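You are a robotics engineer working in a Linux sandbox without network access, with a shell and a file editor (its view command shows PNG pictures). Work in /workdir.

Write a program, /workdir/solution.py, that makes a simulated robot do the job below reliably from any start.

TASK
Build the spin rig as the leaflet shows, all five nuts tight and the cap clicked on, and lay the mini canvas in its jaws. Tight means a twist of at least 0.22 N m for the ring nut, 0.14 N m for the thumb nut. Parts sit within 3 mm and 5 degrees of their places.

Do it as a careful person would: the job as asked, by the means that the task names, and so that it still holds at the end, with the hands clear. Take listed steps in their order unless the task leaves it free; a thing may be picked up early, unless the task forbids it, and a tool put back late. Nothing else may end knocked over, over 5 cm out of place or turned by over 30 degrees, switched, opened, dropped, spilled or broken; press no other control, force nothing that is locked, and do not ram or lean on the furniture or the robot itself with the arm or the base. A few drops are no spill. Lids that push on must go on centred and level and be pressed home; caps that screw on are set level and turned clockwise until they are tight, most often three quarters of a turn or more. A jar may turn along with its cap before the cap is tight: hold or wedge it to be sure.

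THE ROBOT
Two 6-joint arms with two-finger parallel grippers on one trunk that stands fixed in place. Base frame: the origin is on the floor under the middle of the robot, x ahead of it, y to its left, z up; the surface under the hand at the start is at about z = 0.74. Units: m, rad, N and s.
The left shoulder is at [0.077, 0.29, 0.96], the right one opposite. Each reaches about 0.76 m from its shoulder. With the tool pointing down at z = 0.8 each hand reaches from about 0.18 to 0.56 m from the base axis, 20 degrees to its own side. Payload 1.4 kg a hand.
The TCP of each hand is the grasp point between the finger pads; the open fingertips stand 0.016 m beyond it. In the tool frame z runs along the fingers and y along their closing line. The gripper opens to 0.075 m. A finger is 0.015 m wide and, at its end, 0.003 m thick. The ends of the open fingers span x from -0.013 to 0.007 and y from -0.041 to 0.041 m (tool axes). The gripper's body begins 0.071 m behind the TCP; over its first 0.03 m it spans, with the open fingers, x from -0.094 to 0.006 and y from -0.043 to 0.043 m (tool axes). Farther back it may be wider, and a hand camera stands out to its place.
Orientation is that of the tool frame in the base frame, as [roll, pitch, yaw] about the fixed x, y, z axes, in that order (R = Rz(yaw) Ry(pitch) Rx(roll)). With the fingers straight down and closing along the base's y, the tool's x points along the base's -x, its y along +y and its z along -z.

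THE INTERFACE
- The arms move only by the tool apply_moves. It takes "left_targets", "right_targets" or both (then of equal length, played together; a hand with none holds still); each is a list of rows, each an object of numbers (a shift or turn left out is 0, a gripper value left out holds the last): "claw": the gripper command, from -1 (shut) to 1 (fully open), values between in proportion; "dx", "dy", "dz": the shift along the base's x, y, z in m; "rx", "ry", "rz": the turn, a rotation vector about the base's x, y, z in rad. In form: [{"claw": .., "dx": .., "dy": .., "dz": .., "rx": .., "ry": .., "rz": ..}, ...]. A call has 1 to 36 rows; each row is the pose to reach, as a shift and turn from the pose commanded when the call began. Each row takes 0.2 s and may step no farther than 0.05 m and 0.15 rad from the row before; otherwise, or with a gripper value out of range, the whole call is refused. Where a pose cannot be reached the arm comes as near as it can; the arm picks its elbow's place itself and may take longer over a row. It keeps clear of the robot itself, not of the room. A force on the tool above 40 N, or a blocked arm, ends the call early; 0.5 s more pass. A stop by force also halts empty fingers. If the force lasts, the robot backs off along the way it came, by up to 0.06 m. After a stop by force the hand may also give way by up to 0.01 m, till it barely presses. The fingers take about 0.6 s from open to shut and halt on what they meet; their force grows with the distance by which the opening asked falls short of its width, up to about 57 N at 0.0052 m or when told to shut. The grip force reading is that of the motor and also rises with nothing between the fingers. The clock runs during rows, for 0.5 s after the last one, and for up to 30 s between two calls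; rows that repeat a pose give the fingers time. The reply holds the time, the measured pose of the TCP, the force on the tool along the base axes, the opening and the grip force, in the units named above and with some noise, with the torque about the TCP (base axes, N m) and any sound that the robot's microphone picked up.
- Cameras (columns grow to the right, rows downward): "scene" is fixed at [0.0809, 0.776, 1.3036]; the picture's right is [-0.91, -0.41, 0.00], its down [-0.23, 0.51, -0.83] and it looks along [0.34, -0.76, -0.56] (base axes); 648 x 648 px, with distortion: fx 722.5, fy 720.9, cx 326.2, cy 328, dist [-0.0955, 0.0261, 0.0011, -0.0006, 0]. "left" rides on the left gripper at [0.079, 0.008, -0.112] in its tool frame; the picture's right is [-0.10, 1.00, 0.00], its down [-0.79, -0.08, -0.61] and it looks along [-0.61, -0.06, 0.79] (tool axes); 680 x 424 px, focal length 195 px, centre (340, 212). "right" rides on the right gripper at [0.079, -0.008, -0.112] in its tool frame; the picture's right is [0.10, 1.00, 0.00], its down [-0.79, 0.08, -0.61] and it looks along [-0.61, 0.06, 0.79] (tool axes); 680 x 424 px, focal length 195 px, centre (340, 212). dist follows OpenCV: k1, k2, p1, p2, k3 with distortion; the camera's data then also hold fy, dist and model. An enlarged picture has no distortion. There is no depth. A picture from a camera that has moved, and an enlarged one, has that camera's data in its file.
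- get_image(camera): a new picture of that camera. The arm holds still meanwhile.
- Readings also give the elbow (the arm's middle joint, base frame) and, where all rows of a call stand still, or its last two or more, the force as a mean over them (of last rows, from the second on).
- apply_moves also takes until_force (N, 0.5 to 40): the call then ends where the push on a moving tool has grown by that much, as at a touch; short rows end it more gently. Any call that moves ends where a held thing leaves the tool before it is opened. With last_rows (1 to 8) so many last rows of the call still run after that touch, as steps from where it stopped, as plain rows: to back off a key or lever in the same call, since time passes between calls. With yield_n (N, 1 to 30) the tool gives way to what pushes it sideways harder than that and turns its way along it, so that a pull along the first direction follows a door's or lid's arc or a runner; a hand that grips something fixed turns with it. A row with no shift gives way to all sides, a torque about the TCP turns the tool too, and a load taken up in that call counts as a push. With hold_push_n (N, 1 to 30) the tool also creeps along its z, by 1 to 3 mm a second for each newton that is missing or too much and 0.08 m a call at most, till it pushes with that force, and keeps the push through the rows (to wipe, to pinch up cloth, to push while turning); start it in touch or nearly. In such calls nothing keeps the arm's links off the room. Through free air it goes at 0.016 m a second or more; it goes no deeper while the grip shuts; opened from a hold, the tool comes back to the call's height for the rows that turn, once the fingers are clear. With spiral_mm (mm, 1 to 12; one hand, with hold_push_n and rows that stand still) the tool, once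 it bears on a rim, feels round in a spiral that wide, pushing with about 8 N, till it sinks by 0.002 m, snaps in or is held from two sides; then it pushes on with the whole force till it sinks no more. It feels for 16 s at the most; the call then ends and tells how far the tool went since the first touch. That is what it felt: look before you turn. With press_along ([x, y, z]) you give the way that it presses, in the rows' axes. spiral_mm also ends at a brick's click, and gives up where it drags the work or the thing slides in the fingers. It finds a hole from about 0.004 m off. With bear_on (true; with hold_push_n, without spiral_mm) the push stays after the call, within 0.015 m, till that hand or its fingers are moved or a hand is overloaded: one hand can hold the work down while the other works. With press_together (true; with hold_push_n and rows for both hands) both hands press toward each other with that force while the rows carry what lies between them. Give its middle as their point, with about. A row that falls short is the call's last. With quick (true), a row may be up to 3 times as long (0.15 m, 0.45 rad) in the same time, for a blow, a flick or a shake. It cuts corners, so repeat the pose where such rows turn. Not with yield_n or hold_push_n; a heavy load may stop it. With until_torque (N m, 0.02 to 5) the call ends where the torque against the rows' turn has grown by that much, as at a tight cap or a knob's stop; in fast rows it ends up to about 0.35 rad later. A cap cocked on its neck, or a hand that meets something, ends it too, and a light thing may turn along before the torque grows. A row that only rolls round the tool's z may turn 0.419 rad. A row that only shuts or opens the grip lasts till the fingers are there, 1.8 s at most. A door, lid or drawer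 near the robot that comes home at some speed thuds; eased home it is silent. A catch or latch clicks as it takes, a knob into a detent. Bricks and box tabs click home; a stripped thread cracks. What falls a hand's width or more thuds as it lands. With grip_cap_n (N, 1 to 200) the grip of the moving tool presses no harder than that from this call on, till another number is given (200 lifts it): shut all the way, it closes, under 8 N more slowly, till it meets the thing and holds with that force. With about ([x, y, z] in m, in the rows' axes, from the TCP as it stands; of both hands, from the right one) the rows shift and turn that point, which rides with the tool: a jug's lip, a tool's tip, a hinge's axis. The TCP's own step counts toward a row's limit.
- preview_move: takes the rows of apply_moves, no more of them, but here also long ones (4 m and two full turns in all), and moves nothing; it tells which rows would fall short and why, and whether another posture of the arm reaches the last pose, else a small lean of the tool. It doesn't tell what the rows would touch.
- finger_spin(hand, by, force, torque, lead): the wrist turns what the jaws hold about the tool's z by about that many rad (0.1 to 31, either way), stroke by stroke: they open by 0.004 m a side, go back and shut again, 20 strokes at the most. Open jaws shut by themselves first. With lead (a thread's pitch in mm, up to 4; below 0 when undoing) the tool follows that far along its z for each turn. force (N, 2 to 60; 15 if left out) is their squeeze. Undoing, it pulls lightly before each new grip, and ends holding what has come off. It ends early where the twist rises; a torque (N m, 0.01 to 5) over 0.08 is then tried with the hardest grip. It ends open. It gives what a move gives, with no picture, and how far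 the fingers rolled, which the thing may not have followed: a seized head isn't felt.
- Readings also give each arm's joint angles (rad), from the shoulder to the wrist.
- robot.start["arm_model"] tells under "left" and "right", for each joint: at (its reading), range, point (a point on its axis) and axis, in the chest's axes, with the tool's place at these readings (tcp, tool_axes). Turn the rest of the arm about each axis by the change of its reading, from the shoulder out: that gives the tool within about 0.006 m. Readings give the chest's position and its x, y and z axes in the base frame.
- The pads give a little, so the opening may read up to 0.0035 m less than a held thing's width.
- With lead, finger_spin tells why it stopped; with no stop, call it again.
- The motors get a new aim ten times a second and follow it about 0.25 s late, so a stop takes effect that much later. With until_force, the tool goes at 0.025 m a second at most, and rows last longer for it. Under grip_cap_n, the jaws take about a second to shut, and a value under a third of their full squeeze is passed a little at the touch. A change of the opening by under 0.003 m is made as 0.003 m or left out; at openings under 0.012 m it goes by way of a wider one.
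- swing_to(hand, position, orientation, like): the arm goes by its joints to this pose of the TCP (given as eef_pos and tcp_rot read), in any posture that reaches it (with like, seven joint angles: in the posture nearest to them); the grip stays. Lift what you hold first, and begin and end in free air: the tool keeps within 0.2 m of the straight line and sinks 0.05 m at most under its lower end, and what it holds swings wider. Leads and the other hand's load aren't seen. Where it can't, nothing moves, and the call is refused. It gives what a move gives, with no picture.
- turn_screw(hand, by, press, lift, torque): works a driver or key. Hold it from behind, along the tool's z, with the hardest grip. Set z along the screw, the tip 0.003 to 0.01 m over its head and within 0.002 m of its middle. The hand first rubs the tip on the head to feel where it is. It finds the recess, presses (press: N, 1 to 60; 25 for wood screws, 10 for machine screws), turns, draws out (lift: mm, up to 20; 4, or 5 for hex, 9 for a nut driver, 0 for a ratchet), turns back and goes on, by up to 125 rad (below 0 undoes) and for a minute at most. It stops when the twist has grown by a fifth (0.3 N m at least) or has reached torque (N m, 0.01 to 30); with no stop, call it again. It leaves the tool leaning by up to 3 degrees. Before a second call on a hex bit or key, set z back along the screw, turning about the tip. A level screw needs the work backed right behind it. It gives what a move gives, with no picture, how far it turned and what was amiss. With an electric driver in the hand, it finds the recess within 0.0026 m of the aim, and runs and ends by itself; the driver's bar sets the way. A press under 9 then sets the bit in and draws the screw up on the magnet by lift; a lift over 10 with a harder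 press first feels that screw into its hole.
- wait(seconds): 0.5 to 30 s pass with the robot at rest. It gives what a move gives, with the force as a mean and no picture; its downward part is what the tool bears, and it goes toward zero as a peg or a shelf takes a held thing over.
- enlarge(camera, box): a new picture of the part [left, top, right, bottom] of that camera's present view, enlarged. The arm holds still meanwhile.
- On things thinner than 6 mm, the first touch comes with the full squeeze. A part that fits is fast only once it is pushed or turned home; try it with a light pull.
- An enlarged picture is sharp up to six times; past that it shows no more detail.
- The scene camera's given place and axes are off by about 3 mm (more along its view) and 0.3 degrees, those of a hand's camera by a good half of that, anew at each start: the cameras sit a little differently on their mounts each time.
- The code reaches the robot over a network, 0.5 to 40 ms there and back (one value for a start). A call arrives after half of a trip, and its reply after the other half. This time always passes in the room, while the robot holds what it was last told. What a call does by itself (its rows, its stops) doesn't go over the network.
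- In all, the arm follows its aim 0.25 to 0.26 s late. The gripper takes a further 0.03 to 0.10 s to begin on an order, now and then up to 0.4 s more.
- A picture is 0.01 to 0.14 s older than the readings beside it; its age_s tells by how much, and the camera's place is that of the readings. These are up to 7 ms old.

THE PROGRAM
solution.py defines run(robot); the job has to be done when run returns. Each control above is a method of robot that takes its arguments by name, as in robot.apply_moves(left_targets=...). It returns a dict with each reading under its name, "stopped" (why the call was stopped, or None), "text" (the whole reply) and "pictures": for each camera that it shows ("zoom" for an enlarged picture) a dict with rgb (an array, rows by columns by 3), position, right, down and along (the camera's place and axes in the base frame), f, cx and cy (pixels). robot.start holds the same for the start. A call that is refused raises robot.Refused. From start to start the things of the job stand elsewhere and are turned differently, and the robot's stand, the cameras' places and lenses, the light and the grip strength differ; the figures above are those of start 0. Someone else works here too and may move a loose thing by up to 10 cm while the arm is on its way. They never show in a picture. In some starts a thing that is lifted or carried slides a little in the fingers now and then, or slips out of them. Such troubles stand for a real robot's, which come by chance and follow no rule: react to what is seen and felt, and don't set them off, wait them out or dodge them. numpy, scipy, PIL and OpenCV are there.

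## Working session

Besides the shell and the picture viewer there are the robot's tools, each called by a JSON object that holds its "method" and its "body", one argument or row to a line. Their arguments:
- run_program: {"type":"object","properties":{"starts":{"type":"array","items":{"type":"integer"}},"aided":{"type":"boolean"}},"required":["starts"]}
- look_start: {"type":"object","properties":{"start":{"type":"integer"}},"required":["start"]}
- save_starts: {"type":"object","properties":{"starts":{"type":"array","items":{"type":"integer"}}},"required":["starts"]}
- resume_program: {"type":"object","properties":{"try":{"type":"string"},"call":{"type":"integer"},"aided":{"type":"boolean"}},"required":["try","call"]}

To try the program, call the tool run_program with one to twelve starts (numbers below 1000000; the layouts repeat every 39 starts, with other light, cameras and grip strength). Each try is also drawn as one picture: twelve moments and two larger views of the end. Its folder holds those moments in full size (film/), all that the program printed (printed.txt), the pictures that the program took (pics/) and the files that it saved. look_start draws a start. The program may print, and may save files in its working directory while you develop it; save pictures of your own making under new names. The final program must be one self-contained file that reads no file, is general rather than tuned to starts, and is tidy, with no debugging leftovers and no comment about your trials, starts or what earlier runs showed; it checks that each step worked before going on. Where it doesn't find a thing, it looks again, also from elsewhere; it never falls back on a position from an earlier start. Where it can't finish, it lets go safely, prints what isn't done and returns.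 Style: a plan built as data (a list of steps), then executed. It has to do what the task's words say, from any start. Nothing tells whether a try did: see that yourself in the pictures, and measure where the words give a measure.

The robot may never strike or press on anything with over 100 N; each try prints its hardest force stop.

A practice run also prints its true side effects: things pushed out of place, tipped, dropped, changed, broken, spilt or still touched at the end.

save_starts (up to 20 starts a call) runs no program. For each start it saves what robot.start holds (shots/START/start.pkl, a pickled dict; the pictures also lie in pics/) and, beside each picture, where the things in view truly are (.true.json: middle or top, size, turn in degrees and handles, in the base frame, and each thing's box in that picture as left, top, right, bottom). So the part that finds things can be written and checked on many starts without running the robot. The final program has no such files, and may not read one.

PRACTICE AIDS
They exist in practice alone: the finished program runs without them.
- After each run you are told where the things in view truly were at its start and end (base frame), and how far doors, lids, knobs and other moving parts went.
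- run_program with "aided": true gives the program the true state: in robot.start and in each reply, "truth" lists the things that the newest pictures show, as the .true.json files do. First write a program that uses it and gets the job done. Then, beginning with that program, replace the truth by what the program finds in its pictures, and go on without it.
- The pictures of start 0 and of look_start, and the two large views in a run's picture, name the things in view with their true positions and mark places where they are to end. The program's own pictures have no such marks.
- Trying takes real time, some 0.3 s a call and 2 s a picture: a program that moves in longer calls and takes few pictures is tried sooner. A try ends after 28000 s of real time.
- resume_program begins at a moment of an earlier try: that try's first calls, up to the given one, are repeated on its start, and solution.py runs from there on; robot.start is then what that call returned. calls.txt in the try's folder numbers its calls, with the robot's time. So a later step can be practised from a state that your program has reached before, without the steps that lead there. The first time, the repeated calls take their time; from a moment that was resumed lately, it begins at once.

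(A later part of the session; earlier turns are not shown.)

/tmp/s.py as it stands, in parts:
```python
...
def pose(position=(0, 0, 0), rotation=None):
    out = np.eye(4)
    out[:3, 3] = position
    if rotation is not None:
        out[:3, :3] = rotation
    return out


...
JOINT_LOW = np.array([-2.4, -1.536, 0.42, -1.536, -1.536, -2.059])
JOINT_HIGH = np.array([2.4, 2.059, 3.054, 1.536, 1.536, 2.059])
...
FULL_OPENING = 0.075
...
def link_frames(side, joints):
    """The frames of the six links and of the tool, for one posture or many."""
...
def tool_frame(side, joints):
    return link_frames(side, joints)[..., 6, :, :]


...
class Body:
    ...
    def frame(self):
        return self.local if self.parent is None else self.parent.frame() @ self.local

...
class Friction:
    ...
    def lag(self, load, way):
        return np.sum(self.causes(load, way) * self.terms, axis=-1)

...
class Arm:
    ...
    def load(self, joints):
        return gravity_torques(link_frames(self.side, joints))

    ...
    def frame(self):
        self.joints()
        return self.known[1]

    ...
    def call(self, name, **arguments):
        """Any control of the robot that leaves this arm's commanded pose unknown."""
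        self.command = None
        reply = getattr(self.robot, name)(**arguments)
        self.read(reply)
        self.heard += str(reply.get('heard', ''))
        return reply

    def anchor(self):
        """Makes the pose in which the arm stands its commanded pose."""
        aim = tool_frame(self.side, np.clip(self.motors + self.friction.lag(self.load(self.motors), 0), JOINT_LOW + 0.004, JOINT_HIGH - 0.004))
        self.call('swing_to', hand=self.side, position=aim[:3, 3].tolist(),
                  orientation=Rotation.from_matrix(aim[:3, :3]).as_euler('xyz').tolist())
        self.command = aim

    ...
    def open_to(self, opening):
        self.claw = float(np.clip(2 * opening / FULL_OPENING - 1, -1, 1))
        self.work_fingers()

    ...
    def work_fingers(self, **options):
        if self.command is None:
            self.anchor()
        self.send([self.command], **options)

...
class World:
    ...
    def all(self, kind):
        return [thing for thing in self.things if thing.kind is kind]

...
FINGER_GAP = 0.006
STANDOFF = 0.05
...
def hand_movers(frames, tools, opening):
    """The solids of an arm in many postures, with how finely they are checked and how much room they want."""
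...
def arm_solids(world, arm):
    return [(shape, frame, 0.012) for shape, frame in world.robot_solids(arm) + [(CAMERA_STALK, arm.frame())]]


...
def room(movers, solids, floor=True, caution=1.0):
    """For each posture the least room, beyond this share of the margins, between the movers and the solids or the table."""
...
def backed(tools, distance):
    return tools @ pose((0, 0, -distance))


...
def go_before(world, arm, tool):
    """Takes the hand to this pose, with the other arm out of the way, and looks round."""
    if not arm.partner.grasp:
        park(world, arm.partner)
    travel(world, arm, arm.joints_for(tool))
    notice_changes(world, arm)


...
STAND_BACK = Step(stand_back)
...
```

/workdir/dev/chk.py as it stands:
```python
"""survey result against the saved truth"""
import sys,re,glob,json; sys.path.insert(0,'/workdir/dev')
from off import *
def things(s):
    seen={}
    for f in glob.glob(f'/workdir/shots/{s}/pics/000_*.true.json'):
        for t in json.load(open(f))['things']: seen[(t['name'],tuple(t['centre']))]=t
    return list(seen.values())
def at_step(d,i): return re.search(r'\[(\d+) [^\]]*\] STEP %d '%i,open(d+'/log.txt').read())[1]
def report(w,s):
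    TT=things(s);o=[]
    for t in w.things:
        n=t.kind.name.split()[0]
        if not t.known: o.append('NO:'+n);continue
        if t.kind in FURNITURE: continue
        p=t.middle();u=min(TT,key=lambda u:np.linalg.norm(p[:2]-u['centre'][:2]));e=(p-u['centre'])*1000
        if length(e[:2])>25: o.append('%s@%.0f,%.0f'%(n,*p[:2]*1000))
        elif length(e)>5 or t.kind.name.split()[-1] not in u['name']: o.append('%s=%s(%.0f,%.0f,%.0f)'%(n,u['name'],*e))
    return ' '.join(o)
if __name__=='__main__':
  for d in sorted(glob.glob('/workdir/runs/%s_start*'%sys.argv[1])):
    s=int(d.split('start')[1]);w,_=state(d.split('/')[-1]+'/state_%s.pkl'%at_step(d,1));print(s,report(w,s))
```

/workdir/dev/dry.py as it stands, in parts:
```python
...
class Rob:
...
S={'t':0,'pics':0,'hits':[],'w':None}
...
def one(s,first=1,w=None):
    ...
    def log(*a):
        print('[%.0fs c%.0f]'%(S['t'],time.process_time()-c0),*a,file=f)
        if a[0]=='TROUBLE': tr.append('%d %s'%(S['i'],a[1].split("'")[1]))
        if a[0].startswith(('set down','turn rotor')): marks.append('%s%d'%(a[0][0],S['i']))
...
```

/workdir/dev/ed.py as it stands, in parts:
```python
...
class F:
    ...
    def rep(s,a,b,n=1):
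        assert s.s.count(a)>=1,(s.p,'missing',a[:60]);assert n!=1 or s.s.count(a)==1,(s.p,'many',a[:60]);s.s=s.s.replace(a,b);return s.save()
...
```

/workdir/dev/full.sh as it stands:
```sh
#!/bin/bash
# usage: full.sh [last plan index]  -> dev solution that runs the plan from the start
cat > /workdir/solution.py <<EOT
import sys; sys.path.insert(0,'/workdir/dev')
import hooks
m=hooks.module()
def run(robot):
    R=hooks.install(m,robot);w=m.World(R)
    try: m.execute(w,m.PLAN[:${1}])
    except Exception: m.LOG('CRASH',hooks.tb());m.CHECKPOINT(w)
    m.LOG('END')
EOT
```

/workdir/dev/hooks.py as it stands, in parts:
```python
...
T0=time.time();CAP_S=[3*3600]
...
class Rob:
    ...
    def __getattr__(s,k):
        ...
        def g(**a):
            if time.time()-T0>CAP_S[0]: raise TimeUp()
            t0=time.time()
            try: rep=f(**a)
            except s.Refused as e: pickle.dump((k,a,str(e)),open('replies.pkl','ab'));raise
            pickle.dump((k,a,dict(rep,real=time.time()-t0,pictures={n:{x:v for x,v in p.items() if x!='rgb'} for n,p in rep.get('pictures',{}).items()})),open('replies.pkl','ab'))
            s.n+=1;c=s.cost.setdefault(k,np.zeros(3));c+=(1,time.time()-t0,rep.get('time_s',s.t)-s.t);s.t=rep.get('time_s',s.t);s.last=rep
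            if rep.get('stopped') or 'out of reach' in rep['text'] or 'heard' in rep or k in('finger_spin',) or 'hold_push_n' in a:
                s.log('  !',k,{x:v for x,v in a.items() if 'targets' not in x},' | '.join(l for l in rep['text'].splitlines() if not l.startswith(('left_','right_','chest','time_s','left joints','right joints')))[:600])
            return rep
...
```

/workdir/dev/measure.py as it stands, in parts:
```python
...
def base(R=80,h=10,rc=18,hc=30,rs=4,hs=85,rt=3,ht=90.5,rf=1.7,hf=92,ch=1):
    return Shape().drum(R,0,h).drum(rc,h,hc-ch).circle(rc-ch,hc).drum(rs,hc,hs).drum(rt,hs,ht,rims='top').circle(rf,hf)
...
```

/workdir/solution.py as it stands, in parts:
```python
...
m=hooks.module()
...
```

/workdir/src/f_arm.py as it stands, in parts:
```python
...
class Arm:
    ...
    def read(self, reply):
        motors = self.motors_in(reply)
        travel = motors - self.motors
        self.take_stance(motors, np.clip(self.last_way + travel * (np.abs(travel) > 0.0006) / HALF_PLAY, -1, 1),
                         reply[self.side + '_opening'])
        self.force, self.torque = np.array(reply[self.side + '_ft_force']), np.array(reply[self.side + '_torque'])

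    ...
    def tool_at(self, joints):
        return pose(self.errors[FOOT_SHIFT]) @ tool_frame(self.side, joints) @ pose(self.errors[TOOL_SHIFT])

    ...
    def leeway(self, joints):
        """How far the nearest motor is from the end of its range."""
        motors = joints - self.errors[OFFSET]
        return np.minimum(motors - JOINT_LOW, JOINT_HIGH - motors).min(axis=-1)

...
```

```bash
cd /workdir; cat src/n_mount.py src/o_rotor.py src/k_look.py
```

```text
# ---------------------------------------------------------------- fitting a held part onto the rig

PASSED = 0.0023
IN_HAND_DRIFT = np.array([0.2 * MM, 0.05 * MM, 0.2 * MM, 0.2 * DEG, 0.6 * DEG, 0.2 * DEG])
ABOVE_ENTRY = 0.015
LIGHT_PUSH = 1.3


def check_seat(world, arm, thing, peg, felt=True):
    """Looks whether a fitted part lies where it is thought to. It may also hang higher on its peg, or have fallen off.

    A part that was not felt going down, and is not seen well, counts as seated only if it lies nowhere else.
    """
    carrier, place = thing.parent, thing.local
    view, doubtful = watch_rig(world, arm, (thing.middle(), 0.08), [thing])
    if felt and not doubtful:
        return
    frames = [carrier.frame() @ raised(place, height) for height in np.arange(0, peg + 0.003, 0.005)]
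    support = world.refit(arm, view, thing, frames, doubts(1.2, 2.5, 1.5, 4 if thing.kind.period else 0))
    off = gap(thing.local, place)
    if support > WELL_SEEN and (length(off[:2]) > 0.003 or off[2] > 0.003 or length(off[3:5]) > 4.5 * DEG):
        thing.put(None, thing.frame(), doubts(1, 1, 2, 2))
        thing.fitted = False
        raise Trouble('the %s does not lie on its seat' % thing.kind.name)
    if support < (0.25 if felt else WELL_SEEN):
        thing.lose()
        if support > 0.4:
            survey(world, [thing], 0.8)
        if thing.known or support <= 0.4:
            raise Dropped('the %s is not on the rig' % thing.kind.name)
    thing.mount(carrier, place, doubts(0.5, 0.7, 0.7, 2 if thing.kind.period else 0))


class Mating:
    """A held part on its way down onto its seat, which is given in the axes of the part that carries it.

    catches are the heights above the seat at which it may catch, the highest first.
    """

    def __init__(self, world, arm, carrier, seat, catches):
        self.world, self.arm, self.thing, self.carrier, self.seat, self.catches = world, arm, arm.held, carrier, seat, catches
        self.misjudged, self.rocks = 0.0, arm.held.kind in (JAW, THUMB_NUT, CANVAS)
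        self.hold = arm.held.local

    def tool(self, height, aside=(0, 0, 0), lean=(0, 0, 0)):
        return nudged(self.carrier.frame() @ self.seat, np.r_[(height + self.misjudged) * UP + aside, lean]) @ inverse(self.thing.local)

    def miss(self):
        return gap(self.thing.frame(), self.carrier.frame() @ self.seat)

    def height(self):
        return self.miss()[2] - self.misjudged

    def observe(self):
        """Looks at the part and its seat."""
        middle = (self.carrier.frame() @ self.seat + self.thing.frame())[:3, 3] / 2
        touching = self.height() < self.catches[0] + 0.002
        self.thing.doubt(IN_HAND_DRIFT * (1 + touching))
        view, slid = watch_rig(self.world, self.arm, (middle, 0.075), [self.thing], 1.5 if self.rocks and touching else 0.35)
        if slid:
            refit_held(self.world, self.arm, view)
        LOG('   miss', self.miss() * ([1000] * 3 + [57.3] * 3))
        if length(gap(self.thing.local, self.hold)[3:]) > 20 * DEG:
            raise Trouble('the %s has turned in the fingers' % self.thing.kind.name)
        if touching and length(self.miss()[:2]) > 0.012:
            raise Trouble('the %s has gone down beside its seat' % self.thing.kind.name)

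    def centre(self, height):
        glide(self.arm, self.tool(height), 0.006)
        servo(self.arm, lambda: self.tool(height), self.observe, self.thing.local[:3, 3], 0.0012)

    def feel_height(self):
        """Sets the part on the peg beside its hole, to learn how far its height is misjudged."""
        aside = 0.005 * unit(self.arm.frame()[:3, 1] * (1, 1, 0))
        glide(self.arm, self.tool(self.catches[0] + 0.004, aside), 0.004)
        glide(self.arm, self.tool(self.catches[0] - 0.004, aside), 0.003, free=False)
        self.misjudged = float(np.clip(self.height() - self.catches[0], -0.003, 0.003))
        LOG('   felt', self.miss() * ([1000] * 3 + [57.3] * 3))

    def sweep(self, way, tilt, reach=0.0055):
        """Dips one side of the part's hole, draws that side in against the peg and levels the part, bearing down lightly."""
        height, rows = self.height(), np.arange(1, 19)
        offsets = np.interp(rows, (0, 4, 10, 15, 18), (self.miss()[:3] @ way, 0.0025, -reach, -0.7 * reach, 0))
        tilts = np.interp(rows, (0, 4, 10, 15), (0, tilt, tilt, 0))
        tools = [self.tool(height, way * offset, np.cross(UP, way) * lean) for offset, lean in zip(offsets, tilts)]
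        checked(self.arm, self.arm.follow(self.arm.joints_for(np.array(tools)), rest=0, free=False,
                                          bend=self.arm.bend_for(-LIGHT_PUSH * UP, self.thing.frame()[:3, 3])))
        LOG('   swept', self.miss() * ([1000] * 3 + [57.3] * 3))

    def dab(self, aside):
        """Lifts the part off and sets it down again a little aside, so that it does not drag the rotor round."""
        height = self.height()
        tools = [self.tool(height + lift * MM, share * aside) for lift, share in ((2.5, 0), (4, -0.5), (4, 0.5), (3, 1), (1, 1), (-1, 1), (-3, 1))]
        checked(self.arm, self.arm.follow(self.arm.joints_for(np.array(tools)), rest=0, free=False))
        LOG('   dabbed', self.miss() * ([1000] * 3 + [57.3] * 3))

    def feel_way(self, stalls):
        """Works a part that has caught. It is swept along the fingers' closing line, since it would pivot in them otherwise."""
        way = unit(self.arm.frame()[:3, 1] * (1, 1, 0))
        if self.thing.kind in BARS and self.height() < 0.012 and stalls % 4 or self.rocks and stalls % 3 != 1:
            self.dab(turn(2.4 * (stalls - 1) * UP) @ unit(self.miss()[:3] * (1, 1, 0)) * -0.0016)
        else:
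            way = turn(self.world.rng.normal(0, 0.1 * stalls) * UP) @ way
            self.sweep(way if way @ self.miss()[:3] > 0 else -way, (3 if self.thing.kind.large and self.height() < 0.013 else 7) * DEG)

    def pass_below(self, level, aim):
        """Lowers the part toward aim till it is seen to be below level, feeling for the way where it catches."""
        lowest, stalls = self.height(), 0
        while stalls < 15:
            if stalls % 5 == 4:
                self.centre(self.height() + 0.004)
            glide(self.arm, self.tool(max(aim, self.height() - (0.005 if stalls else 0.014))), 0.003, free=False)
            LOG('   sank %.1f' % (aim * 1000), self.miss() * ([1000] * 3 + [57.3] * 3))
            if self.rocks or not level < self.height() < lowest - 0.004:
                self.observe()
            if self.height() < level:
                return
            if self.height() < lowest - 0.004:
                lowest, stalls = self.height(), 0
            else:
                stalls += 1
                self.feel_way(stalls)
        raise Trouble('the %s does not go down onto its seat' % self.thing.kind.name)

    def sink(self, floor):
        """Lowers the part past all catches till it is this high above its seat."""
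        for catch in self.catches:
            if self.height() > catch + 0.006:
                self.pass_below(catch + 0.006, catch + 0.002)
            if self.height() > catch - PASSED:
                self.pass_below(catch - PASSED, max(catch - 2 * PASSED, floor - 0.002))
        self.pass_below(floor + PASSED, floor - 0.002)

    def press(self):
        """Bears down on the part harder and harder till it snaps home or tips, and eases off again. Tells whether it snapped."""
        arm, joints = self.arm, self.arm.joints()
        bend = arm.bend_for(-UP, self.thing.frame()[:3, 3])
        for force in range(4, 33, 4):
            before = self.miss()[:3]
            done = arm.follow(np.tile(arm.joints(), (2, 1)), rest=1, free=False, bend=np.outer((force - 2, force), bend))
            LOG('   pressed', force, self.miss() * ([1000] * 3 + [57.3] * 3), arm.force, arm.heard)
            if 'snap' in arm.heard or not done or length(self.miss()[:3] - before) > 0.0055:
                break
        arm.follow(np.tile(joints, (3, 1)), rest=0, free=False, bend=np.outer((0.6, 0.3, 0), force * bend))
        return 'snap' in arm.heard

    def start(self):
        """Carries the part to just above its first catch."""
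        go_before(self.world, self.arm, self.tool(self.catches[0] + ABOVE_ENTRY))
        self.observe()
        self.centre(self.catches[0] + 0.003)

    def release(self, rest=0.0):
        """Lets go of the part, which lies on its seat or this high above it."""
        let_go(self.arm)
        self.thing.mount(self.carrier, raised(self.seat, rest), doubts(0.4, 0.7 if rest else 0.3, 0.5, 1.0 if self.thing.kind.period else 0))
        self.world.settle_rotor()

    def leave(self, rest=0.0):
        """Lets go of the part and looks how it lies."""
        felt = self.arm.held is not None
        self.release(rest)
        if self.thing.kind is HUB:
            scan_rotor(self.world, self.arm)
        check_seat(self.world, self.arm, self.thing, self.catches[0] - rest, felt)
        LOG('SITS', self.thing.kind.name, gap(self.thing.local, self.seat) * ([1000] * 3 + [57.3] * 3))
# ---------------------------------------------------------------- turning the rotor

NOTCH = 15 * DEG
ROLL_STEP, QUICK_ROLL_STEP = 0.13, 0.4
NECK_CRANKS = pinches(21.2, 22, 0, range(0, 360, 30), 20, pitches=(0, 20))
BAR_CRANKS = [grasp for x in (-42, 42) for grasp in pinches(30, 2, x, (0, 180), 20, pitches=(0, -20, 20))]


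def free_turns(world):
    """The turns, in whole notches and the least first, through which the rotor can go without touching anything."""
    parts, axis = world.rotor(), world.one(HUB).frame()
    solids = [(thing.shape, thing.frame(), 0.0) for thing in world.things if thing.known and not thing.fitted and not thing.parent] + TRUNK
    turns = [0.0]
    for sign in (-1, 1):
        angles = sign * np.arange(1, 37) * NOTCH / 3
        moves = np.array([axis @ upright(0, 0, 0, angle) @ inverse(axis) for angle in angles])
        free = room([Mover(part.shape, moves @ part.frame(), 0.008, 0.0) for part in parts], solids, False) > 0.003
        turns += list(angles[np.logical_and.accumulate(free)][2::3])
    return sorted(turns, key=abs)


def turning_cost(angle):
    return 0.7 + 0.1 * abs(angle) if angle else 0


def roll(arm, axis, angle, drift=np.zeros(6), **options):
    """Turns the hand, as far as its joints allow, about the z axis of a frame that drifts meanwhile. Tells whether nothing stopped it."""
    start, shares = inverse(axis) @ arm.frame(), eased(int(1.25 * abs(angle) / (QUICK_ROLL_STEP if options.get('quick') else ROLL_STEP)) + 2)
    path = arm.joints_for(np.array([nudged(axis, share * drift) @ upright(0, 0, 0, share * angle) @ start for share in shares]))
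    within = np.logical_and.accumulate(arm.leeway(path) >= min(0.015, arm.leeway(path[0])))
    return arm.follow(path[within], **options)


def best_crank(world, angle):
    """The best grasp for turning the rotor so far, in the axes of the part that is taken, and that part."""
    hub, bars = world.one(HUB), [part for part in world.rotor() if part.kind in BARS]
    options, grasps = [], BAR_CRANKS if bars else NECK_CRANKS
    for arm, part in itertools.product(world.arms, bars or [hub]):
        costs = np.zeros(len(grasps))
        for share in np.linspace(0, 1, int(abs(angle) / (2 * NOTCH)) + 2):
            with hub.turned(share * angle):
                costs = np.maximum(costs, rate_grasps(arm, part.frame()[None], grasps, obstacles(world, arm), STANDOFF)[:, 0])
        options += [(Choice(cost + grasp.cost, arm, grasp), part) for cost, grasp in zip(costs, grasps)]
    return min(options, key=lambda option: option[0].cost)


def turn_rotor(world, angle):
    """Takes the rotor near its middle and turns it, in two goes if one is too much for the arms."""
    hub, ((cost, arm, grasp, _), part) = world.one(HUB), best_crank(world, angle)
    LOG('turn rotor %.0f' % (angle / DEG), arm.side, cost)
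    if cost > BEARABLE_COST and abs(angle) > 2.5 * NOTCH:
        turn_rotor(world, angle / 2)
        return turn_rotor(world, angle / 2)
    if cost == np.inf:
        raise NoRoom('the rotor cannot be turned')
    go_before(world, arm, backed(part.frame() @ grasp.tool, STANDOFF))
    grip(world, arm, part, grasp)
    before = arm.frame()
    done = roll(arm, hub.frame(), angle)
    hub.local = hub.local @ upright(0, 0, 0, yaw_of(arm.frame() @ inverse(before)))
    world.settle_rotor()
    checked(arm, done)
    let_go(arm)
    inspect(world, arm, hub)
    if part is hub:
        scan_rotor(world, arm)
# ---------------------------------------------------------------- looking

# Where the left hand looks from: position, heading, tilt. The right hand's places are mirrored.
VIEWPOINTS = (
    (((0.36, -0.03, 0.93), 0.8, 0), ((0.33, 0.16, 0.93), -1.7, 0), ((0.30, 0.12, 0.98), -0.5, 0),
     ((0.30, 0.30, 0.98), 0, 0), ((0.45, 0.28, 0.97), 0, 0.1), ((0.42, 0.42, 0.97), -0.9, 0.3)),
    (((0.56, 0.28, 1.0), 0, 0.5), ((0.52, 0.48, 0.97), 0.2, 0.3), ((0.33, 0.50, 0.96), 0.3, 0), ((0.50, 0.05, 1.0), -0.2, 0.2)),
    (((0.58, 0.22, 0.97), 1.2, 0.3), ((0.56, 0.46, 0.96), -1.1, 0.2), ((0.27, 0.33, 0.93), 1.6, 0), ((0.30, 0.0, 0.93), -1.2, 0)))
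FINGER_BOX = [270, 160, 410, 247]


def box_round(arm, points):
    """The part of the camera's view that shows these points."""
    lens = arm.lens
    pixels = np.clip(lens.project(carry(inverse(arm.camera.frame()), points)), 0, (lens.width, lens.height))
    low, high = pixels.min(axis=0), pixels.max(axis=0)
    size = np.array([lens.width, lens.height]) * np.clip(((high - low) / (lens.width, lens.height)).max(), 1 / 3.4, 1)
    corner = np.clip((low + high - size) / 2, 0, (lens.width, lens.height) - size)
    return [int(value) for value in (*corner, *(corner + size))]


def close_up(arm, point, radius):
    """An enlarged picture of a ball in the room."""
    return arm.picture(box_round(arm, point + radius * np.vstack([arm.camera.frame()[:3, :2].T, -arm.camera.frame()[:3, :2].T])))


def in_sight(world, arm, view, things, most):
    """Those of the things that this view should show well."""
    back, blockers = inverse(arm.camera.frame()), world.blockers(arm, things)
    counts = {}
    for thing in things:
        frame = back @ thing.frame()
        if thing.kind.large or frame[2, 3] > 0.05 and view.holds(view.project(carry(frame, thing.shape.ball[0])), 8):
            near = [item for item in blockers if may_cover(thing.shape, frame, *item[:2])]
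            counts[thing] = len(visible_edges(Term(view, thing.shape, frame, near))[0])
    return [thing for thing in sorted(counts, key=lambda thing: -counts[thing])[:most] if counts[thing] >= 20]


def take_bearings(world, arm, view):
    """Learns from the things in a wide picture where the camera stands, and tells which of them are plainly not there."""
    things = in_sight(world, arm, view, [thing for thing in world.things if thing.known and thing.kind not in (STAND, RISER)
                                         and not thing.rides_on(arm)], 8)
    if not things:
        return []
    sighting = world.sight(arm, [view], things, draws=1200)
    sure = len(world.believe(sighting, 0.6)) > len(things) / 2
    return [thing for thing in things if sure and sighting.support[thing] < 0.3 and sighting.count[thing] >= FEW_POINTS]


def shoot(world, arm, view):
    take_bearings(world, arm, view)
    return Shot(world, arm, view)


def find_camera(world, arm):
    """Learns how the camera sits on the hand from where it sees the open fingers."""
    world.believe(world.sight(arm, [arm.picture(FINGER_BOX)], list(arm.fingers.values()),
                              ((2, 6), (2, 3), (1, 3), (0, 3), (0, 2)), draws=0))


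def find_base(world, arm, view):
    """Finds the base with an arm whose errors are not known yet."""
    base, shot, best = world.one(BASE), Shot(world, arm, view), (0.65, None)
    for guess in Sweep([shot], 0.008).guesses(BASE, np.eye(4), 3, True):
        base.put(None, guess.frame, doubts(20, 0.1, 0.05, 0))
        sighting = world.sight(arm, [shot.view], [base], draws=1500)
        if sighting.count[base] > 40 and sighting.support[base] > best[0]:
            best = sighting.support[base], guess.frame
    if best[1] is not None:
        base.put(None, best[1], doubts(20, 0.1, 0.05, 0))
        base.known = bool(world.believe(world.sight(arm, [shot.view], [base], draws=1500)))


def look_round(world, arm):
    """The shots that an arm can take where it stands: one, or none while it has nothing to take its bearings from."""
    view = arm.picture()
    if not any(thing.known for thing in world.things):
        find_base(world, arm, view)
    return [shoot(world, arm, view)] if any(thing.known for thing in world.things) else []


def tour(world, viewpoints):
    """Shots of the table from these places, taken by one arm after the other."""
    shots = []
    for arm, sign in zip(world.arms, (1, -1)):
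        for (x, y, z), heading, tilt in viewpoints:
            goal = arm.in_range(arm.joints_for(hand_pose((x, sign * y, z), sign * heading, tilt)))
            if room_on_way(world, arm, goal[None])[0] > 0.015:
                travel(world, arm, goal)
                shots += look_round(world, arm)
        park(world, arm)
    return shots


def review(world, shots):
    """The shots with their cameras placed anew by all that has been found since they were taken."""
    stances, reviewed = [arm.stance() for arm in world.arms], []
    for shot in shots:
        shot.arm.take_stance(*shot.stance)
        reviewed.append(shoot(world, shot.arm, shot.view))
        shot.arm.take_stance(*stances[world.arms.index(shot.arm)])
    return reviewed


def survey(world, needed, least=0.68):
    """Looks over the table, from more and more places, till the needed things are found with at least this merit."""
    shots, wanted = [], [thing for thing in world.things if thing.kind not in (BOARD, RISER)]
    for stage, viewpoints in enumerate(VIEWPOINTS):
        shots += tour(world, viewpoints)
        if not world.one(STAND).known:
            census(world, shots, [thing for thing in wanted if thing.kind.large or thing.kind in (HUB, JAW, SLEEVE)], 0.85)
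            shots = review(world, review(world, shots))
        census(world, shots, wanted, 0.8, fallen=stage > 0 or len(needed) == 1)
        if viewpoints is VIEWPOINTS[-1]:
            census(world, shots, needed, least, fallen=True)
        find_supports(world, shots)
        if all(thing.known for thing in needed):
            return


def find_near(world, arm, view, thing):
    """Looks for a thing round the place where it was, in a picture that the arm has just taken. Tells whether it is there."""
    place, reach = thing.middle()[:2], 0.13 + 2 * thing.shape.ball[1]
    thing.lose()
    census(world, [Shot(world, arm, view)], [thing], 0.88, (place - reach, place + reach), fallen=True)
    LOG('NEAR', thing.kind.name, thing.known, (thing.middle()[:2] - place) * 1000, thing.frame()[2, 2:])
    return thing.known


def notice_changes(world, arm):
    """Takes bearings, and follows those things in sight that have been moved."""
    view = arm.picture()
    for thing in take_bearings(world, arm, view):
        frame = thing.frame()
        if thing.parent is None and thing.kind in KIT and not find_near(world, arm, view, thing):
            thing.found(frame)


def find_again(world, arm, thing):
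    """Looks for a thing in what the arm sees now, else from all over the table."""
    if not find_near(world, arm, arm.picture(), thing):
        for hand in (arm, arm.partner):
            back_off(world, hand)
        survey(world, [thing])
    if not thing.known:
        raise Trouble('the %s was not found' % thing.kind.name)
```

```bash
cd /workdir; cat src/l_grasp.py src/g_parts.py
```

```text
# ---------------------------------------------------------------- choosing grasps

PAD_POINT = 0.011
FAIR_COST, BEARABLE_COST = 2.5, 4.0
PITCHES = (0, 10, -10, 20, -20, 30, -30, 38, 45, 51)
DIPS = np.array([0, 4, 8, 12, 17]) * DEG
Choice = namedtuple('Choice', 'cost arm grasp index', defaults=[0])


class Grasp(namedtuple('Grasp', 'tool width force cost dip', defaults=[0.0])):
    """The pose of the tool on a part. Fingers that cannot come in level dip against it, and tilt it by as much when they shut."""

    @property
    def hover(self):
        """How far above its seat the part is let go, for the fingertips to stay free."""
        return max(1.5 * MM - carry(self.tool, FINGERTIP)[:, 2].min(), 0)


def pinches(width, tip, x=0.0, azimuths=(0,), force=40, cost=0.0, pitches=PITCHES, pitch_cost=0.7):
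    """Grasps from above, this many mm wide, with the fingertips reaching down to tip mm over the part's foot."""
    grasps = []
    for azimuth, pitch in itertools.product(azimuths, np.multiply(pitches, DEG)):
        height = tip * MM + 0.005 * np.cos(pitch) + 0.0055 * abs(np.sin(pitch))
        tool = backed(hand_pose((x * MM, 0, height), azimuth * DEG, pitch), PAD_POINT)
        grasps.append(Grasp(tool, width * MM, force, cost + pitch_cost * abs(pitch + 4 * DEG)))
    return grasps


def bar_pinches(places):
    return [grasp for x in places for grasp in pinches(30, 2, x, (0, 180), 55, x / 150)]


def washer_pinches(width):
    return pinches(width, -2) + pinches(width, 1, cost=0.3)


def dipped(tool, dip):
    """A tool that lies about level, with its fingers turned downward by dip."""
    return nudged(tool, np.r_[0, 0, 0, dip * unit(np.cross(UP, tool[:3, 2]))])


def corner_grips():
    """Grasps of the canvas by the faces of its frame at a corner; those of one dip stand together."""
    return [Grasp(dipped(hand_pose((-0.0635, -0.0635, 0.008), heading * DEG, np.pi / 2) @ upright(0, 0, 0, flip * DEG), dip),
                  0.016, 25, 4 * dip + abs(heading - 45) / 200, dip)
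            for dip in DIPS for heading in range(-15, 106, 15) for flip in (-90, 90)]


GRASPS = {
    CANVAS: corner_grips(),
    WASHER: washer_pinches(32), CAGE: washer_pinches(32), WIDE_WASHER: washer_pinches(40),
    BUSH: pinches(14, 20), SLEEVE: pinches(46, 14, force=30), HUB: pinches(21.2, 20),
    LOWER_BAR: bar_pinches((24, 55)), UPPER_BAR: bar_pinches((33, 58)),
    RING_NUT: pinches(36, 2.5), THUMB_NUT: pinches(19.6, 2.5), CAP: pinches(18, 2.0, force=55, pitch_cost=2.5),
    JAW: pinches(22, 11, -21, [180]) + pinches(21.5, 11, -20.75, (90, -90), cost=0.4) + pinches(22, 11, -21, cost=0.7),
}


def righting_grasps(kind, width, x, z):
    """Grasps of a fallen part at one of its points, across the axis about which it fell. The best come from toward its top."""
    grasps = []
    for frame in kind.fallen:
        point, heading = carry(frame, (x * MM, 0, z * MM)), np.arctan2(frame[1, 2], frame[0, 2]) / DEG
        for grasp in pinches(width, max(point[2] / MM - 7, 1.5), 0, (heading, heading + 180)):
            tool = inverse(frame) @ pose(point * (1, 1, 0)) @ grasp.tool
            pitch = wrap(np.arctan2(-tool[2, 0], -tool[2, 2]) - 10 * DEG, np.pi if kind in REVERSIBLE else 2 * np.pi)
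            grasps.append(grasp._replace(tool=tool, cost=4 * max(abs(pitch) - 45 * DEG, 0)))
    return grasps


RIGHTING_GRASPS = {kind: righting_grasps(kind, *place) for kind, *place in (
    (BUSH, 14, 0, 19), (SLEEVE, 46, 0, 17), (HUB, 21.2, 0, 26), (RING_NUT, 36, 0, 6), (THUMB_NUT, 19.6, 0, 5.5), (CAP, 18, 0, 5),
    (JAW, 21.7, -20.75, 19))}


def grasps_of(thing):
    return RIGHTING_GRASPS.get(thing.kind, []) if thing.has_fallen() else GRASPS[thing.kind]


def spins(kind):
    """The turns about its axis after which a thing offers the same grasps."""
    step = 15 * DEG if kind is HUB or not kind.period else kind.period
    return np.array([upright(0, 0, 0, yaw) for yaw in np.arange(0, 2 * np.pi - 0.01, step)])


def strain(arm, joints):
    """How awkward postures are; infinite where they cannot be taken."""
    leeway = arm.leeway(joints)
    cost = 0.03 / (np.maximum(leeway, 0) + 0.02) + 0.5 * np.maximum(1.0 - joints[..., 2], 0) + 0.04 * joints[..., 5] ** 2
    return np.where(leeway > 0.03, cost, np.inf)


def rate(arm, stations, opening, solids):
    """The cost of taking the hand to each of many poses; stations holds them and the poses on the way there."""
    joints = arm.joints_for(stations)
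    costs, least = strain(arm, joints).max(axis=0), np.full(joints.shape[1], AMPLE)
    for cameras in stations[:3] @ arm.camera.local:
        sight_lines = np.linspace(stations[0, :, :3, 3], cameras[:, :3, 3], 12)
        costs[PLATFORM.distance(sight_lines.reshape(-1, 3)).reshape(12, -1).min(axis=0) < 0.008] += BEARABLE_COST
    for postures in joints:
        open_to = np.isfinite(costs) & (least > 0)
        if open_to.any():
            least[open_to] = np.minimum(least[open_to], hand_room(arm, postures[open_to], opening, solids))
    return np.where(least > 0, costs + 0.002 / (np.abs(least) + 0.002), np.inf)


def rate_grasps(arm, frames, grasps, solids, lift, hovering=False):
    """For each grasp and each pose of a thing, the cost of holding it there and of lifting it this far."""
    costs = np.full((len(grasps), len(frames)), np.inf)
    for width in {grasp.width for grasp in grasps}:
        rows = [i for i, grasp in enumerate(grasps) if grasp.width == width]
        tools = np.vstack([raised(frames @ grasps[i].tool, hovering * grasps[i].hover) for i in rows])
        stations = np.array([tools, backed(tools, STANDOFF / 2), backed(tools, STANDOFF), raised(tools, lift)])
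        costs[rows] = rate(arm, stations, width + 2 * FINGER_GAP, solids).reshape(len(rows), -1)
    return costs


def rate_picks(world, arm, thing, grasps):
    """For each grasp of a thing where it lies the least cost, and the grasp turned as it has to be for that."""
    turns = spins(thing.kind)
    costs = rate_grasps(arm, thing.frame() @ turns, grasps, obstacles(world, arm), STANDOFF if thing.kind.large else 0.015)
    tools = thing.frame() @ turns[None] @ np.array([grasp.tool for grasp in grasps])[:, None]
    costs += 0.12 * np.minimum(np.abs(arm.joints_for(backed(tools, STANDOFF)) - arm.joints()).max(axis=2), 1.5)
    return [Choice(row.min() + grasp.cost, arm, grasp._replace(tool=turns[row.argmin()] @ grasp.tool))
            for grasp, row in zip(grasps, costs)]


def rate_places(world, arm, thing, grasps, goals, lift):
    """For each grasp and each goal of a thing, the cost of setting it down there."""
    flat = goals.reshape(-1, 4, 4)
    costs = rate_grasps(arm, flat, grasps, obstacles(world, arm, [thing]), lift, True)
    loose = obstacles(world, arm, [thing] + [other for other in world.things if other.fitted])
    costs += np.where(room([Mover(thing.shape, flat, 0.006, 0.0)], loose, False) > 0.004, 0, np.inf)
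    return costs.reshape((len(grasps),) + goals.shape[:-2])


def best_pick(world, thing, onward, arms):
    """The best way to take a thing; onward tells for each arm what each of its grasps will cost afterwards."""
    choices, grasps = [], grasps_of(thing)
    for arm in arms:
        useful = np.flatnonzero(np.isfinite(onward[arm]))
        if len(useful):
            picks = rate_picks(world, arm, thing, [grasps[i] for i in useful])
            choices += [pick._replace(cost=pick.cost + onward[arm][i], index=i) for i, pick in zip(useful, picks) if pick.cost < np.inf]
    return min(choices, key=lambda choice: choice.cost, default=None)
# ---------------------------------------------------------------- the kit

def ring_shape(outer, inner, height):
    return Shape().drum(outer, 0, height).circle(inner, height).circle(inner, 0)


def hub_shape():
    shape = Shape().drum(29, 0, 8).drum(10.6, 8, 38, rims='foot').drum(9, 38, 39.5, rims='top', sides=False).circle(7.2, 39.5)
    for x in (-23, 23):
        shape.drum(2.5, 8, 13.4, x)
    return shape


def bar_shape(notch_on_top):
    shape = Shape().box(-128, -15.4, -15, 15, 0, 10).box(15.4, 128, -15, 15, 0, 10)
    shape.box(-15.4, 15.4, -15, 15, *((0, 5) if notch_on_top else (5, 10))).circle(11.2, 5 if notch_on_top else 10)
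    for sign in (-1, 1):
        shape.drum(3, 10, 26, sign * 113, rims='foot').circle(2, 27, sign * 113)
        shape.drum(2.5, 10, 14, sign * 92)
        if notch_on_top:
            shape.circle(3.1, 10, sign * 23)
    return shape


def jaw_shape():
    shape = Shape().box(-31.5, -10, -11, 11, 0, 28).box(-10, 31.5, -11, 11, 0, 5.5)
    return shape.prism([(-17, 28), (-10, 28), (-10, 40), (-13.5, 40), (-17, 36)], -11, 11).circle(2.9, 5.5, -0.7).circle(3.55, 5.5, 20.2)


RIBS = np.array([-79.5, -26.5, 26.5, 79.5])


def board_shape():
    shape = Shape().box(-107.5, 107.5, -29, 29, 0, 4)
    for x in RIBS:
        shape.box(x - 3, x + 3, -23, 23, 4, 12)
    return shape


def stand_shape():
    shape = Shape().prism([(0, 0), (3, 0), (153, 259), (150, 260)], -210, 210).block(3, 170, -210, 210, 0, 3)
    return shape.hull([(x, y, z) for x, z in ((3, 0), (170, 0), (150, 255)) for y in (-170, 170)])


def lying(shape, roll=0.0, pitch=0.0, above=0.0):
    """The pose of a shape that is turned by these degrees and rests so many mm above the table, its middle over the origin."""
    rotation = turn((0, pitch * DEG, 0)) @ turn((roll * DEG, 0, 0))
    middle = rotation @ (0, 0, shape.ball[0][2])
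    return pose((-middle[0], -middle[1], above * MM - (shape.skin(0.004) @ rotation[2]).min()), rotation)


class Kind:
    """A sort of thing. period is the turn after which it looks the same, 0 if it is round; usual and fallen tell how it may lie."""

    def __init__(self, name, count, shape, colour, period=0.0, usual=((0, 0, 0),), fallen=()):
        self.name, self.count, self.shape, self.colour, self.period = name, count, shape, colour, period
        self.large = shape.ball[1] > 0.07
        self.usual, self.fallen = ([lying(shape, *way) for way in ways] for ways in (usual, fallen))
        self.on_plate = [lying(shape, roll, pitch, PLATE_TOP) for roll, pitch, _ in {FLAT, *fallen}]

    def on_rib(self, frame):
        return len(self.usual) > 1 and abs(carry(frame, self.shape.ball[0])[2] - TABLE_Z - 0.014) < 0.006

    def doubts_at(self, frame, sideways):
        """How well the pose of a thing is known that was found lying so."""
        if self.on_rib(frame):
            return doubts(sideways, 1.5, 6, 20)
        if abs(frame[2, 2]) < 0.99:
            return doubts(sideways, 0.5, 2, 10)
        return doubts(sideways, 0.15, 0.1, 3 if self.large else 7)


HUB_SEAT, PLATE_TOP = 46, 10
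ON_RIB = ((0, 0, 12), (0, 25, 4))
FLAT, ON_EDGE = (0, 0, 0), (90, 0, 0)
BASE = Kind('base', 1, Shape().drum(80, 0, 10).drum(18, 10, 29).circle(17, 30).drum(4, 30, 86)
            .drum(2.8, 86, 91, rims='top').circle(1.9, 92), 'dark')
WASHER = Kind('bearing washer', 2, ring_shape(16, 4.4, 5), 'grey', usual=ON_RIB, fallen=[FLAT])
CAGE = Kind('ball cage', 1, Shape().drum(16, 1, 5).circle(4.4, 5).circle(4.4, 1).drum(3, 0, 1, rims='none', sides=False), 'yellow', usual=ON_RIB, fallen=[FLAT])
BUSH = Kind('bush', 1, ring_shape(7, 4.15, 38), 'bronze', fallen=[ON_EDGE])
SLEEVE = Kind('splash sleeve', 1, ring_shape(23, 18.5, 34), 'grey', fallen=[ON_EDGE])
HUB = Kind('hub', 1, hub_shape(), 'dark', np.pi, fallen=[(121.5, 0, 0)])
LOWER_BAR = Kind('lower bar', 1, bar_shape(True), 'blue', np.pi)
UPPER_BAR = Kind('upper bar', 1, bar_shape(False), 'yellow', np.pi)
WIDE_WASHER = Kind('wide washer', 1, ring_shape(20, 11, 4), 'grey', usual=ON_RIB, fallen=[FLAT])
RING_NUT = Kind('ring nut', 1, ring_shape(17.5, 11.05, 12), 'red', fallen=[ON_EDGE])
CAP = Kind('cap', 1, Shape().drum(9, 0, 9).drum(4, 9, 11, rims='none', sides=False), 'dark', fallen=[ON_EDGE])
JAW = Kind('jaw', 4, jaw_shape(), 'grey', 2 * np.pi, fallen=[ON_EDGE, (-90, 0, 0), (0, -90, 0)])
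THUMB_NUT = Kind('thumb nut', 4, ring_shape(9.3, 3.25, 11), 'yellow', fallen=[ON_EDGE])
CANVAS = Kind('canvas', 1, Shape().box(-75, 75, -75, 75, 0, 16), 'white', np.pi / 2, usual=[(0, 0, 47)], fallen=[FLAT])
BOARD = Kind('washer board', 1, board_shape(), 'any', np.pi)
STAND = Kind('leaflet stand', 1, stand_shape(), 'grey', 2 * np.pi)
RISER = Kind('drying block', 1, Shape().drum(50, 0, 60), 'any')
KIT = (CANVAS, BASE, LOWER_BAR, UPPER_BAR, HUB, JAW, SLEEVE, RING_NUT, WIDE_WASHER, CAGE, WASHER, BUSH, THUMB_NUT, CAP)
BARS = (LOWER_BAR, UPPER_BAR)
REVERSIBLE = (WASHER, CAGE, BUSH, SLEEVE, WIDE_WASHER, RING_NUT, THUMB_NUT)
FURNITURE = (STAND, BOARD, RISER)
```

```bash
cd /workdir; cat dev/ed.py; cat > /tmp/e.py <<'E'
import sys;sys.path.insert(0,'/workdir/dev')
from ed import F
f=F('f_arm')
f.rep('''        """Makes the pose in which the arm stands its commanded pose."""
        aim = tool_frame(self.side, np.clip(self.motors + self.friction.lag(self.load(self.motors), 0), JOINT_LOW + 0.004, JOINT_HIGH - 0.004))
        self.call('swing_to', hand=self.side, position=aim[:3, 3].tolist(),
                  orientation=Rotation.from_matrix(aim[:3, :3]).as_euler('xyz').tolist())
        self.command = aim
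''','''        """Makes the pose in which the arm stands its commanded pose. Close to the trunk the robot may refuse, and it is only roughly so."""
        aim = tool_frame(self.side, np.clip(self.motors + self.friction.lag(self.load(self.motors), 0), JOINT_LOW + 0.004, JOINT_HIGH - 0.004))
        self.adrift = True
        with suppress(self.robot.Refused):
            self.call('swing_to', hand=self.side, position=aim[:3, 3].tolist(),
                      orientation=Rotation.from_matrix(aim[:3, :3]).as_euler('xyz').tolist())
            self.adrift = False
        self.command = aim
''')
f.rep("self.command, self.claw, self.partner = None, 1.0, None","self.command, self.adrift, self.claw, self.partner = None, False, 1.0, None")
f.rep('''        if self.command is None:
            self.anchor()
        lean =''','''        if self.command is None or self.adrift:
            self.anchor()
        lean =''')
f.rep('''        self.claw = float(np.clip(2 * opening / FULL_OPENING - 1, -1, 1))
        self.work_fingers()
''','''        before, self.claw = self.claw, float(np.clip(2 * opening / FULL_OPENING - 1, -1, 1))
        if self.claw != before or abs(self.opening - opening) > 0.003:
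            self.work_fingers()
''')
f.rep('''np.array(reply[self.side + '_torque'])
''','''np.array(reply[self.side + '_torque'])
        self.clock = reply['time_s']
''')
f=F('m_handle')
f.rep('''def approach(world''','''def stand_before(world, arm, thing, grasp):
    """Takes the hand, opened as far as a grasp needs, to before a thing."""
    arm.open_to(grasp.width + 2 * FINGER_GAP)
    go_before(world, arm, backed(thing.frame() @ grasp.tool, STANDOFF))


def approach(world''')
f.rep("go_before(world, arm, backed(thing.frame() @ choice.grasp.tool, STANDOFF))","stand_before(world, arm, thing, choice.grasp)")
F('o_rotor').rep("go_before(world, arm, backed(part.frame() @ grasp.tool, STANDOFF))","stand_before(world, arm, part, grasp)")
F('p_room').rep("go_before(world, arm, backed(base.frame() @ grasp.tool, STANDOFF))","stand_before(world, arm, base, grasp)")
f=F('q_screw')
f.rep("go_before(world, choice.arm, backed(bar.frame() @ choice.grasp.tool, STANDOFF))","stand_before(world, choice.arm, bar, choice.grasp)")
f.rep("go_before(world, arm, backed(nut.frame() @ window.grasp.tool, STANDOFF))","stand_before(world, arm, nut, window.grasp)")
f=F('z_plan')
f.rep("ATTEMPTS = 8\n","ATTEMPTS = 8\nPATIENCE = 4200  # seconds on the robot's clock, after which no step is tried again\n")
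f.rep('''            caution *= 0.45 if isinstance(trouble, NoRoom) else 1
''','''            caution *= 0.45 if isinstance(trouble, NoRoom) else 1
        if step is not STAND_BACK and max(arm.clock for arm in world.arms) > PATIENCE:
            break
''')
E
python /tmp/e.py; python dev/build.py /tmp/s.py; cat dev/dry.py | head -60
```

```text
"""tiny editing helper"""
import re
class F:
    def __init__(s,n): s.p='/workdir/src/%s.py'%n if '/' not in n else '/workdir/'+n;s.s=open(s.p).read()
    def rep(s,a,b,n=1):
        assert s.s.count(a)>=1,(s.p,'missing',a[:60]);assert n!=1 or s.s.count(a)==1,(s.p,'many',a[:60]);s.s=s.s.replace(a,b);return s.save()
    def put(s,name,text):
        """replace def/class name (at any indent) by text"""
        g=list(re.finditer(r'^( *)(def|class) %s\b'%name,s.s,re.M));assert len(g)==1,(s.p,name,len(g));g=g[0]
        e=re.compile(r'\n+(?=^ {0,%d}\S)|\n*\Z'%len(g[1]),re.M).search(s.s,g.end())
        s.s=s.s[:g.start()]+text.strip('\n')+s.s[e.start():] if text else s.s[:g.start()]+s.s[e.end():];return s.save()
    def before(s,name,text):
        g=re.search(r'^( *)(@\w+.*\n *)?(def|class) %s\b'%name,s.s,re.M);s.s=s.s[:g.start()]+text.strip('\n')+('\n\n' if g[1] else '\n\n\n')+s.s[g.start():];return s.save()
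    def save(s): open(s.p,'w').write(s.s);return s
unused {'angle_between', 'finger_shape', 'righting_grasps'} [] 2784 lines
"""dry run of the planner with ideal motion and sight: dry.py LAYOUT..."""
import sys,json,glob,time,os; sys.path.insert(0,'/workdir/dev')
from chk import *
import pickle
NAMES={'round rig base':BASE,'bearing washer':WASHER,'ball cage':CAGE,'splash sleeve':SLEEVE,'bronze bush':BUSH,'rig hub':HUB,'lower cross bar':LOWER_BAR,'upper cross bar':UPPER_BAR,'wide clamp washer':WIDE_WASHER,'canvas jaw':JAW,'mini canvas':CANVAS,'ring nut':RING_NUT}
class Rob:
    class Refused(Exception): pass
    start=pickle.load(open('/workdir/shots/0/start.pkl','rb'));n=0
S={'t':0,'pics':0,'hits':[],'w':None}
def follow(a,path,rest=2,free=True,bend=None,**k):
    w=S['w'];path=np.asarray(path);S['t']+=0.2*(len(path)+rest)+.5;who=[sys._getframe(i).f_code.co_name for i in (1,2,3)]
    lee=a.leeway(path).min()
    if lee<0: S['hits'].append('%s LIMIT %.2f %s'%(S['i'],lee,who[1]))
    if 'travel' not in who and who[:2]!=['roll','turn_rotor']:
        near=[t for t in w.things if t.known and t.shape.distance(carry(inverse(t.frame())@a.frame(),[(0,0,PAD_POINT)]))[0]<.002]
        r=hand_room(a,path[::2],a.opening,obstacles(w,a,near)+arm_solids(w,a.partner)).min()
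        if r<-0.0019: S['hits'].append('%s hit %.0f %s'%(S['i'],r*1000,who[1]))
    q=a.in_range(path[-1],0);a.take_stance(q-a.twist(q),np.zeros(6),a.opening);return True
def fingers(a,**k):
    S['t']+=1.3;a.take_stance(a.motors,a.last_way,a.grasp.width-.001 if a.claw==-1 else (a.claw+1)/2*.075)
def picture(a,box=None): S['pics']+=1;return a.lens
m.Arm.torque=m.Arm.force=np.zeros(3)
def stroke2(arm,nut,angle,step):
    roll(arm,nut.frame(),-angle);return height_over_seat(nut,step)<step.pitch*angle/2/np.pi
m.Arm.follow=follow;m.Arm.work_fingers=fingers;m.Arm.picture=picture;m.wring=stroke2
m.World.sight=lambda w,arm,views,bodies,*a,**k:Sighting(None,None,None,None,dict.fromkeys(bodies,1.),dict.fromkeys(bodies,100))
m.World.believe=lambda w,s,*a,**k:list(s.support);m.in_sight=lambda w,a,v,things,most:things[:most]
m.scan_rotor=lambda w,a:None;m.Mating.press=lambda s:True;m.Mating.feel_height=lambda s:None
def layout(s):
    w=World(Rob());rng=np.random.default_rng(s)
    for a in w.arms: a.errors[OFFSET]=rng.normal(0,1,6)*[.008,.012,.015,.04,.04,.05];a.known=None
    L=pickle.load(open('/workdir/out/layouts.pkl','rb'))[s]
    for t,(name,fr) in zip(w.things,L):
        assert t.kind.name==name
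        if fr is not None: t.found(fr)
    return w
def one(s,first=1,w=None):
    f=open('/workdir/out/dry/%d.txt'%s,'w',buffering=1);tr=[]
    def log(*a):
        print('[%.0fs c%.0f]'%(S['t'],time.process_time()-c0),*a,file=f)
        if a[0]=='TROUBLE': tr.append('%d %s'%(S['i'],a[1].split("'")[1]))
        if a[0].startswith(('set down','turn rotor')): marks.append('%s%d'%(a[0][0],S['i']))
    m.LOG=log;m.CHECKPOINT=lambda *a:None;m.TRACE=hooks.tb;m.print=lambda *a:None;m.ATTEMPTS=4;c0=time.process_time();marks=[]
    S.update(t=0,pics=0,hits=[],i=0);w=S['w']=w or layout(s);res='OK'
    try:
        for a in w.arms: park(w,a)
        for i,step in list(enumerate(PLAN+[STAND_BACK]))[first:]:
            S['i']=i;log('STEP',i,step);os.chdir('/workdir/out/dry');hooks.save(m,w,'%d'%s,i)
            if not m.accomplish(w,step): res='FAILED %d %s'%(i,step);break
    except Exception: res='CRASH '+hooks.tb()
    return '%d %s %.0fs pics %d cpu %.0f %s | %s | %s'%(s,res,S['t'],S['pics'],time.process_time()-c0,' '.join(marks),'; '.join(dict.fromkeys(tr)),'; '.join(dict.fromkeys(S['hits']))[:200])
def saved(s): return hooks.restore(m,Rob(),'/workdir/out/dry/state_%d.pkl'%s)
def again(s):
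    w,i=saved(s);return one(s,i,w)
if __name__=='__main__':
    from multiprocessing import Pool
    os.makedirs('/workdir/out/dry',exist_ok=True);ag=sys.argv[1]=='again'
    for l in Pool(2).imap(again if ag else one,[int(a) for a in sys.argv[1+ag:]]): print(l,flush=True)
```

```bash
cd /workdir; cat > dev/guard.py <<'E'
"""watches a batch and ends it early: guard.py RUN  (creates /tmp/abort or /tmp/abort_<dir>)"""
import sys,glob,time,os,re,collections
run=sys.argv[1];t0=time.time();done={}
for f in glob.glob('/tmp/abort*'): os.remove(f)
out=open('/tmp/guard.txt','w',buffering=1)
while time.time()-t0<6*3600:
    time.sleep(30);st={}
    for d in glob.glob('/workdir/runs/%s_start*'%run):
        try: L=open(d+'/log.txt').read().splitlines()
        except OSError: continue
        i=0;tr=collections.Counter()
        for l in L:
            g=re.search(r'\] STEP (\d+)',l)
            if g: i=int(g[1])
            if '] TROUBLE' in l and 'NoRoom' not in l or '] CRASH' in l: tr[i]+=1
            if '] FAILED' in l: tr[i]+=3
        end=bool(L) and L[-1].endswith('END');st[d]=(i,tr,end)
        if end: done.setdefault(d,time.time())
    if not st: continue
    print('%.0f'%((time.time()-t0)/60),' '.join('%s:%d%s'%(d.split('start')[-1],i,'E' if e else '') for d,(i,_,e) in sorted(st.items())),os.popen("free -m|awk 'NR==2{print $3}'").read().strip(),file=out)
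    live=[d for d in st if not st[d][2]]
    if not live: break
    bad=collections.Counter(i for _,tr,_ in st.values() for i,n in tr.items() if n>=3)
    if bad and max(bad.values())>=6: open('/tmp/abort','w');print('abort: common',bad,file=out)
    if len(st)>8 and len(live)<=2 and time.time()-max(done.values())>600 and all(st[d][0]<21 for d in live): open('/tmp/abort','w');print('abort: stragglers',file=out)
E
python - <<'E'
import sys;sys.path.insert(0,'/workdir/dev')
from ed import F
F('dev/hooks.py').rep("if time.time()-T0>CAP_S[0]: raise","if time.time()-T0>CAP_S[0] or os.path.exists('/tmp/abort'): raise")
E
timeout 300 python dev/dry.py 2 5; dev/full.sh; cat solution.py; (nohup python dev/guard.py 059 >/tmp/guard.err 2>&1 &)
```

```text
2 OK 1334s pics 348 cpu 69 t17 t19 t21 |  | 22 hit -8 let_go
5 OK 1357s pics 350 cpu 54 t19 t21 t22 |  | 
import sys; sys.path.insert(0,'/workdir/dev')
import hooks
m=hooks.module()
def run(robot):
    R=hooks.install(m,robot);w=m.World(R)
    try: m.execute(w,m.PLAN[:])
    except Exception: m.LOG('CRASH',hooks.tb());m.CHECKPOINT(w)
    m.LOG('END')
```

```bash
cd /workdir; cat > /tmp/b.py <<'E'
import sys;sys.path.insert(0,'/workdir/dev')
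import dry
from dry import *
f0=m.Arm.follow
def f1(a,path,*x,**k):
    w=S['w'];who=[sys._getframe(i).f_code.co_name for i in (1,2,3)]
    if S['i']==22 and 'let_go' in who:
        path=np.asarray(path);fr=link_frames(a.side,path)
        names=['l2','l3','palm','cam','f','fr','f','fr']
        for n,mv in zip(names,hand_movers(fr,a.tool_at(path),a.opening)):
            for t in w.things:
                if t.known:
                    r=room([mv],[(t.shape,t.frame(),0)],False)
                    if r.min()<0.001: print(who,n,t.kind.name,(r*1000).round(0))
            for s in TRUNK+arm_solids(w,a.partner):
                r=room([mv],[s],True)
                if r.min()<0.001: print(who,n,'trunk/table',(r*1000).round(0))
        print('leeway',a.leeway(path).round(2))
    return f0(a,path,*x,**k)
m.Arm.follow=f1
print(one(int(sys.argv[1])))
E
python /tmp/b.py 2 & python /tmp/b.py 3; wait
```

```text
['glide', 'let_go', 'release'] f canvas [-8. -6. -2.  6. 11.]
leeway [0.2 0.2 0.2 0.2 0.2]
2 OK 1334s pics 348 cpu 70 t17 t19 t21 |  | 17 hit -5 roll; 19 hit -5 roll; 21 hit -5 roll; 22 hit -8 glide
['glide', 'let_go', 'release'] l3 drying block [ 2. -3. -3. -2. -4.]
['glide', 'let_go', 'release'] f canvas [-4. -2. -1.  5. 10.]
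leeway [0.1 0.2 0.2 0.2 0.2]
3 OK 1287s pics 341 cpu 86 s8 t21 | 21 the thumb nut cannot be brought to its seat | 21 hit -9 roll; 22 hit -4 glide; 23 LIMIT -0.01 glide; 23 hit -5 glide
```

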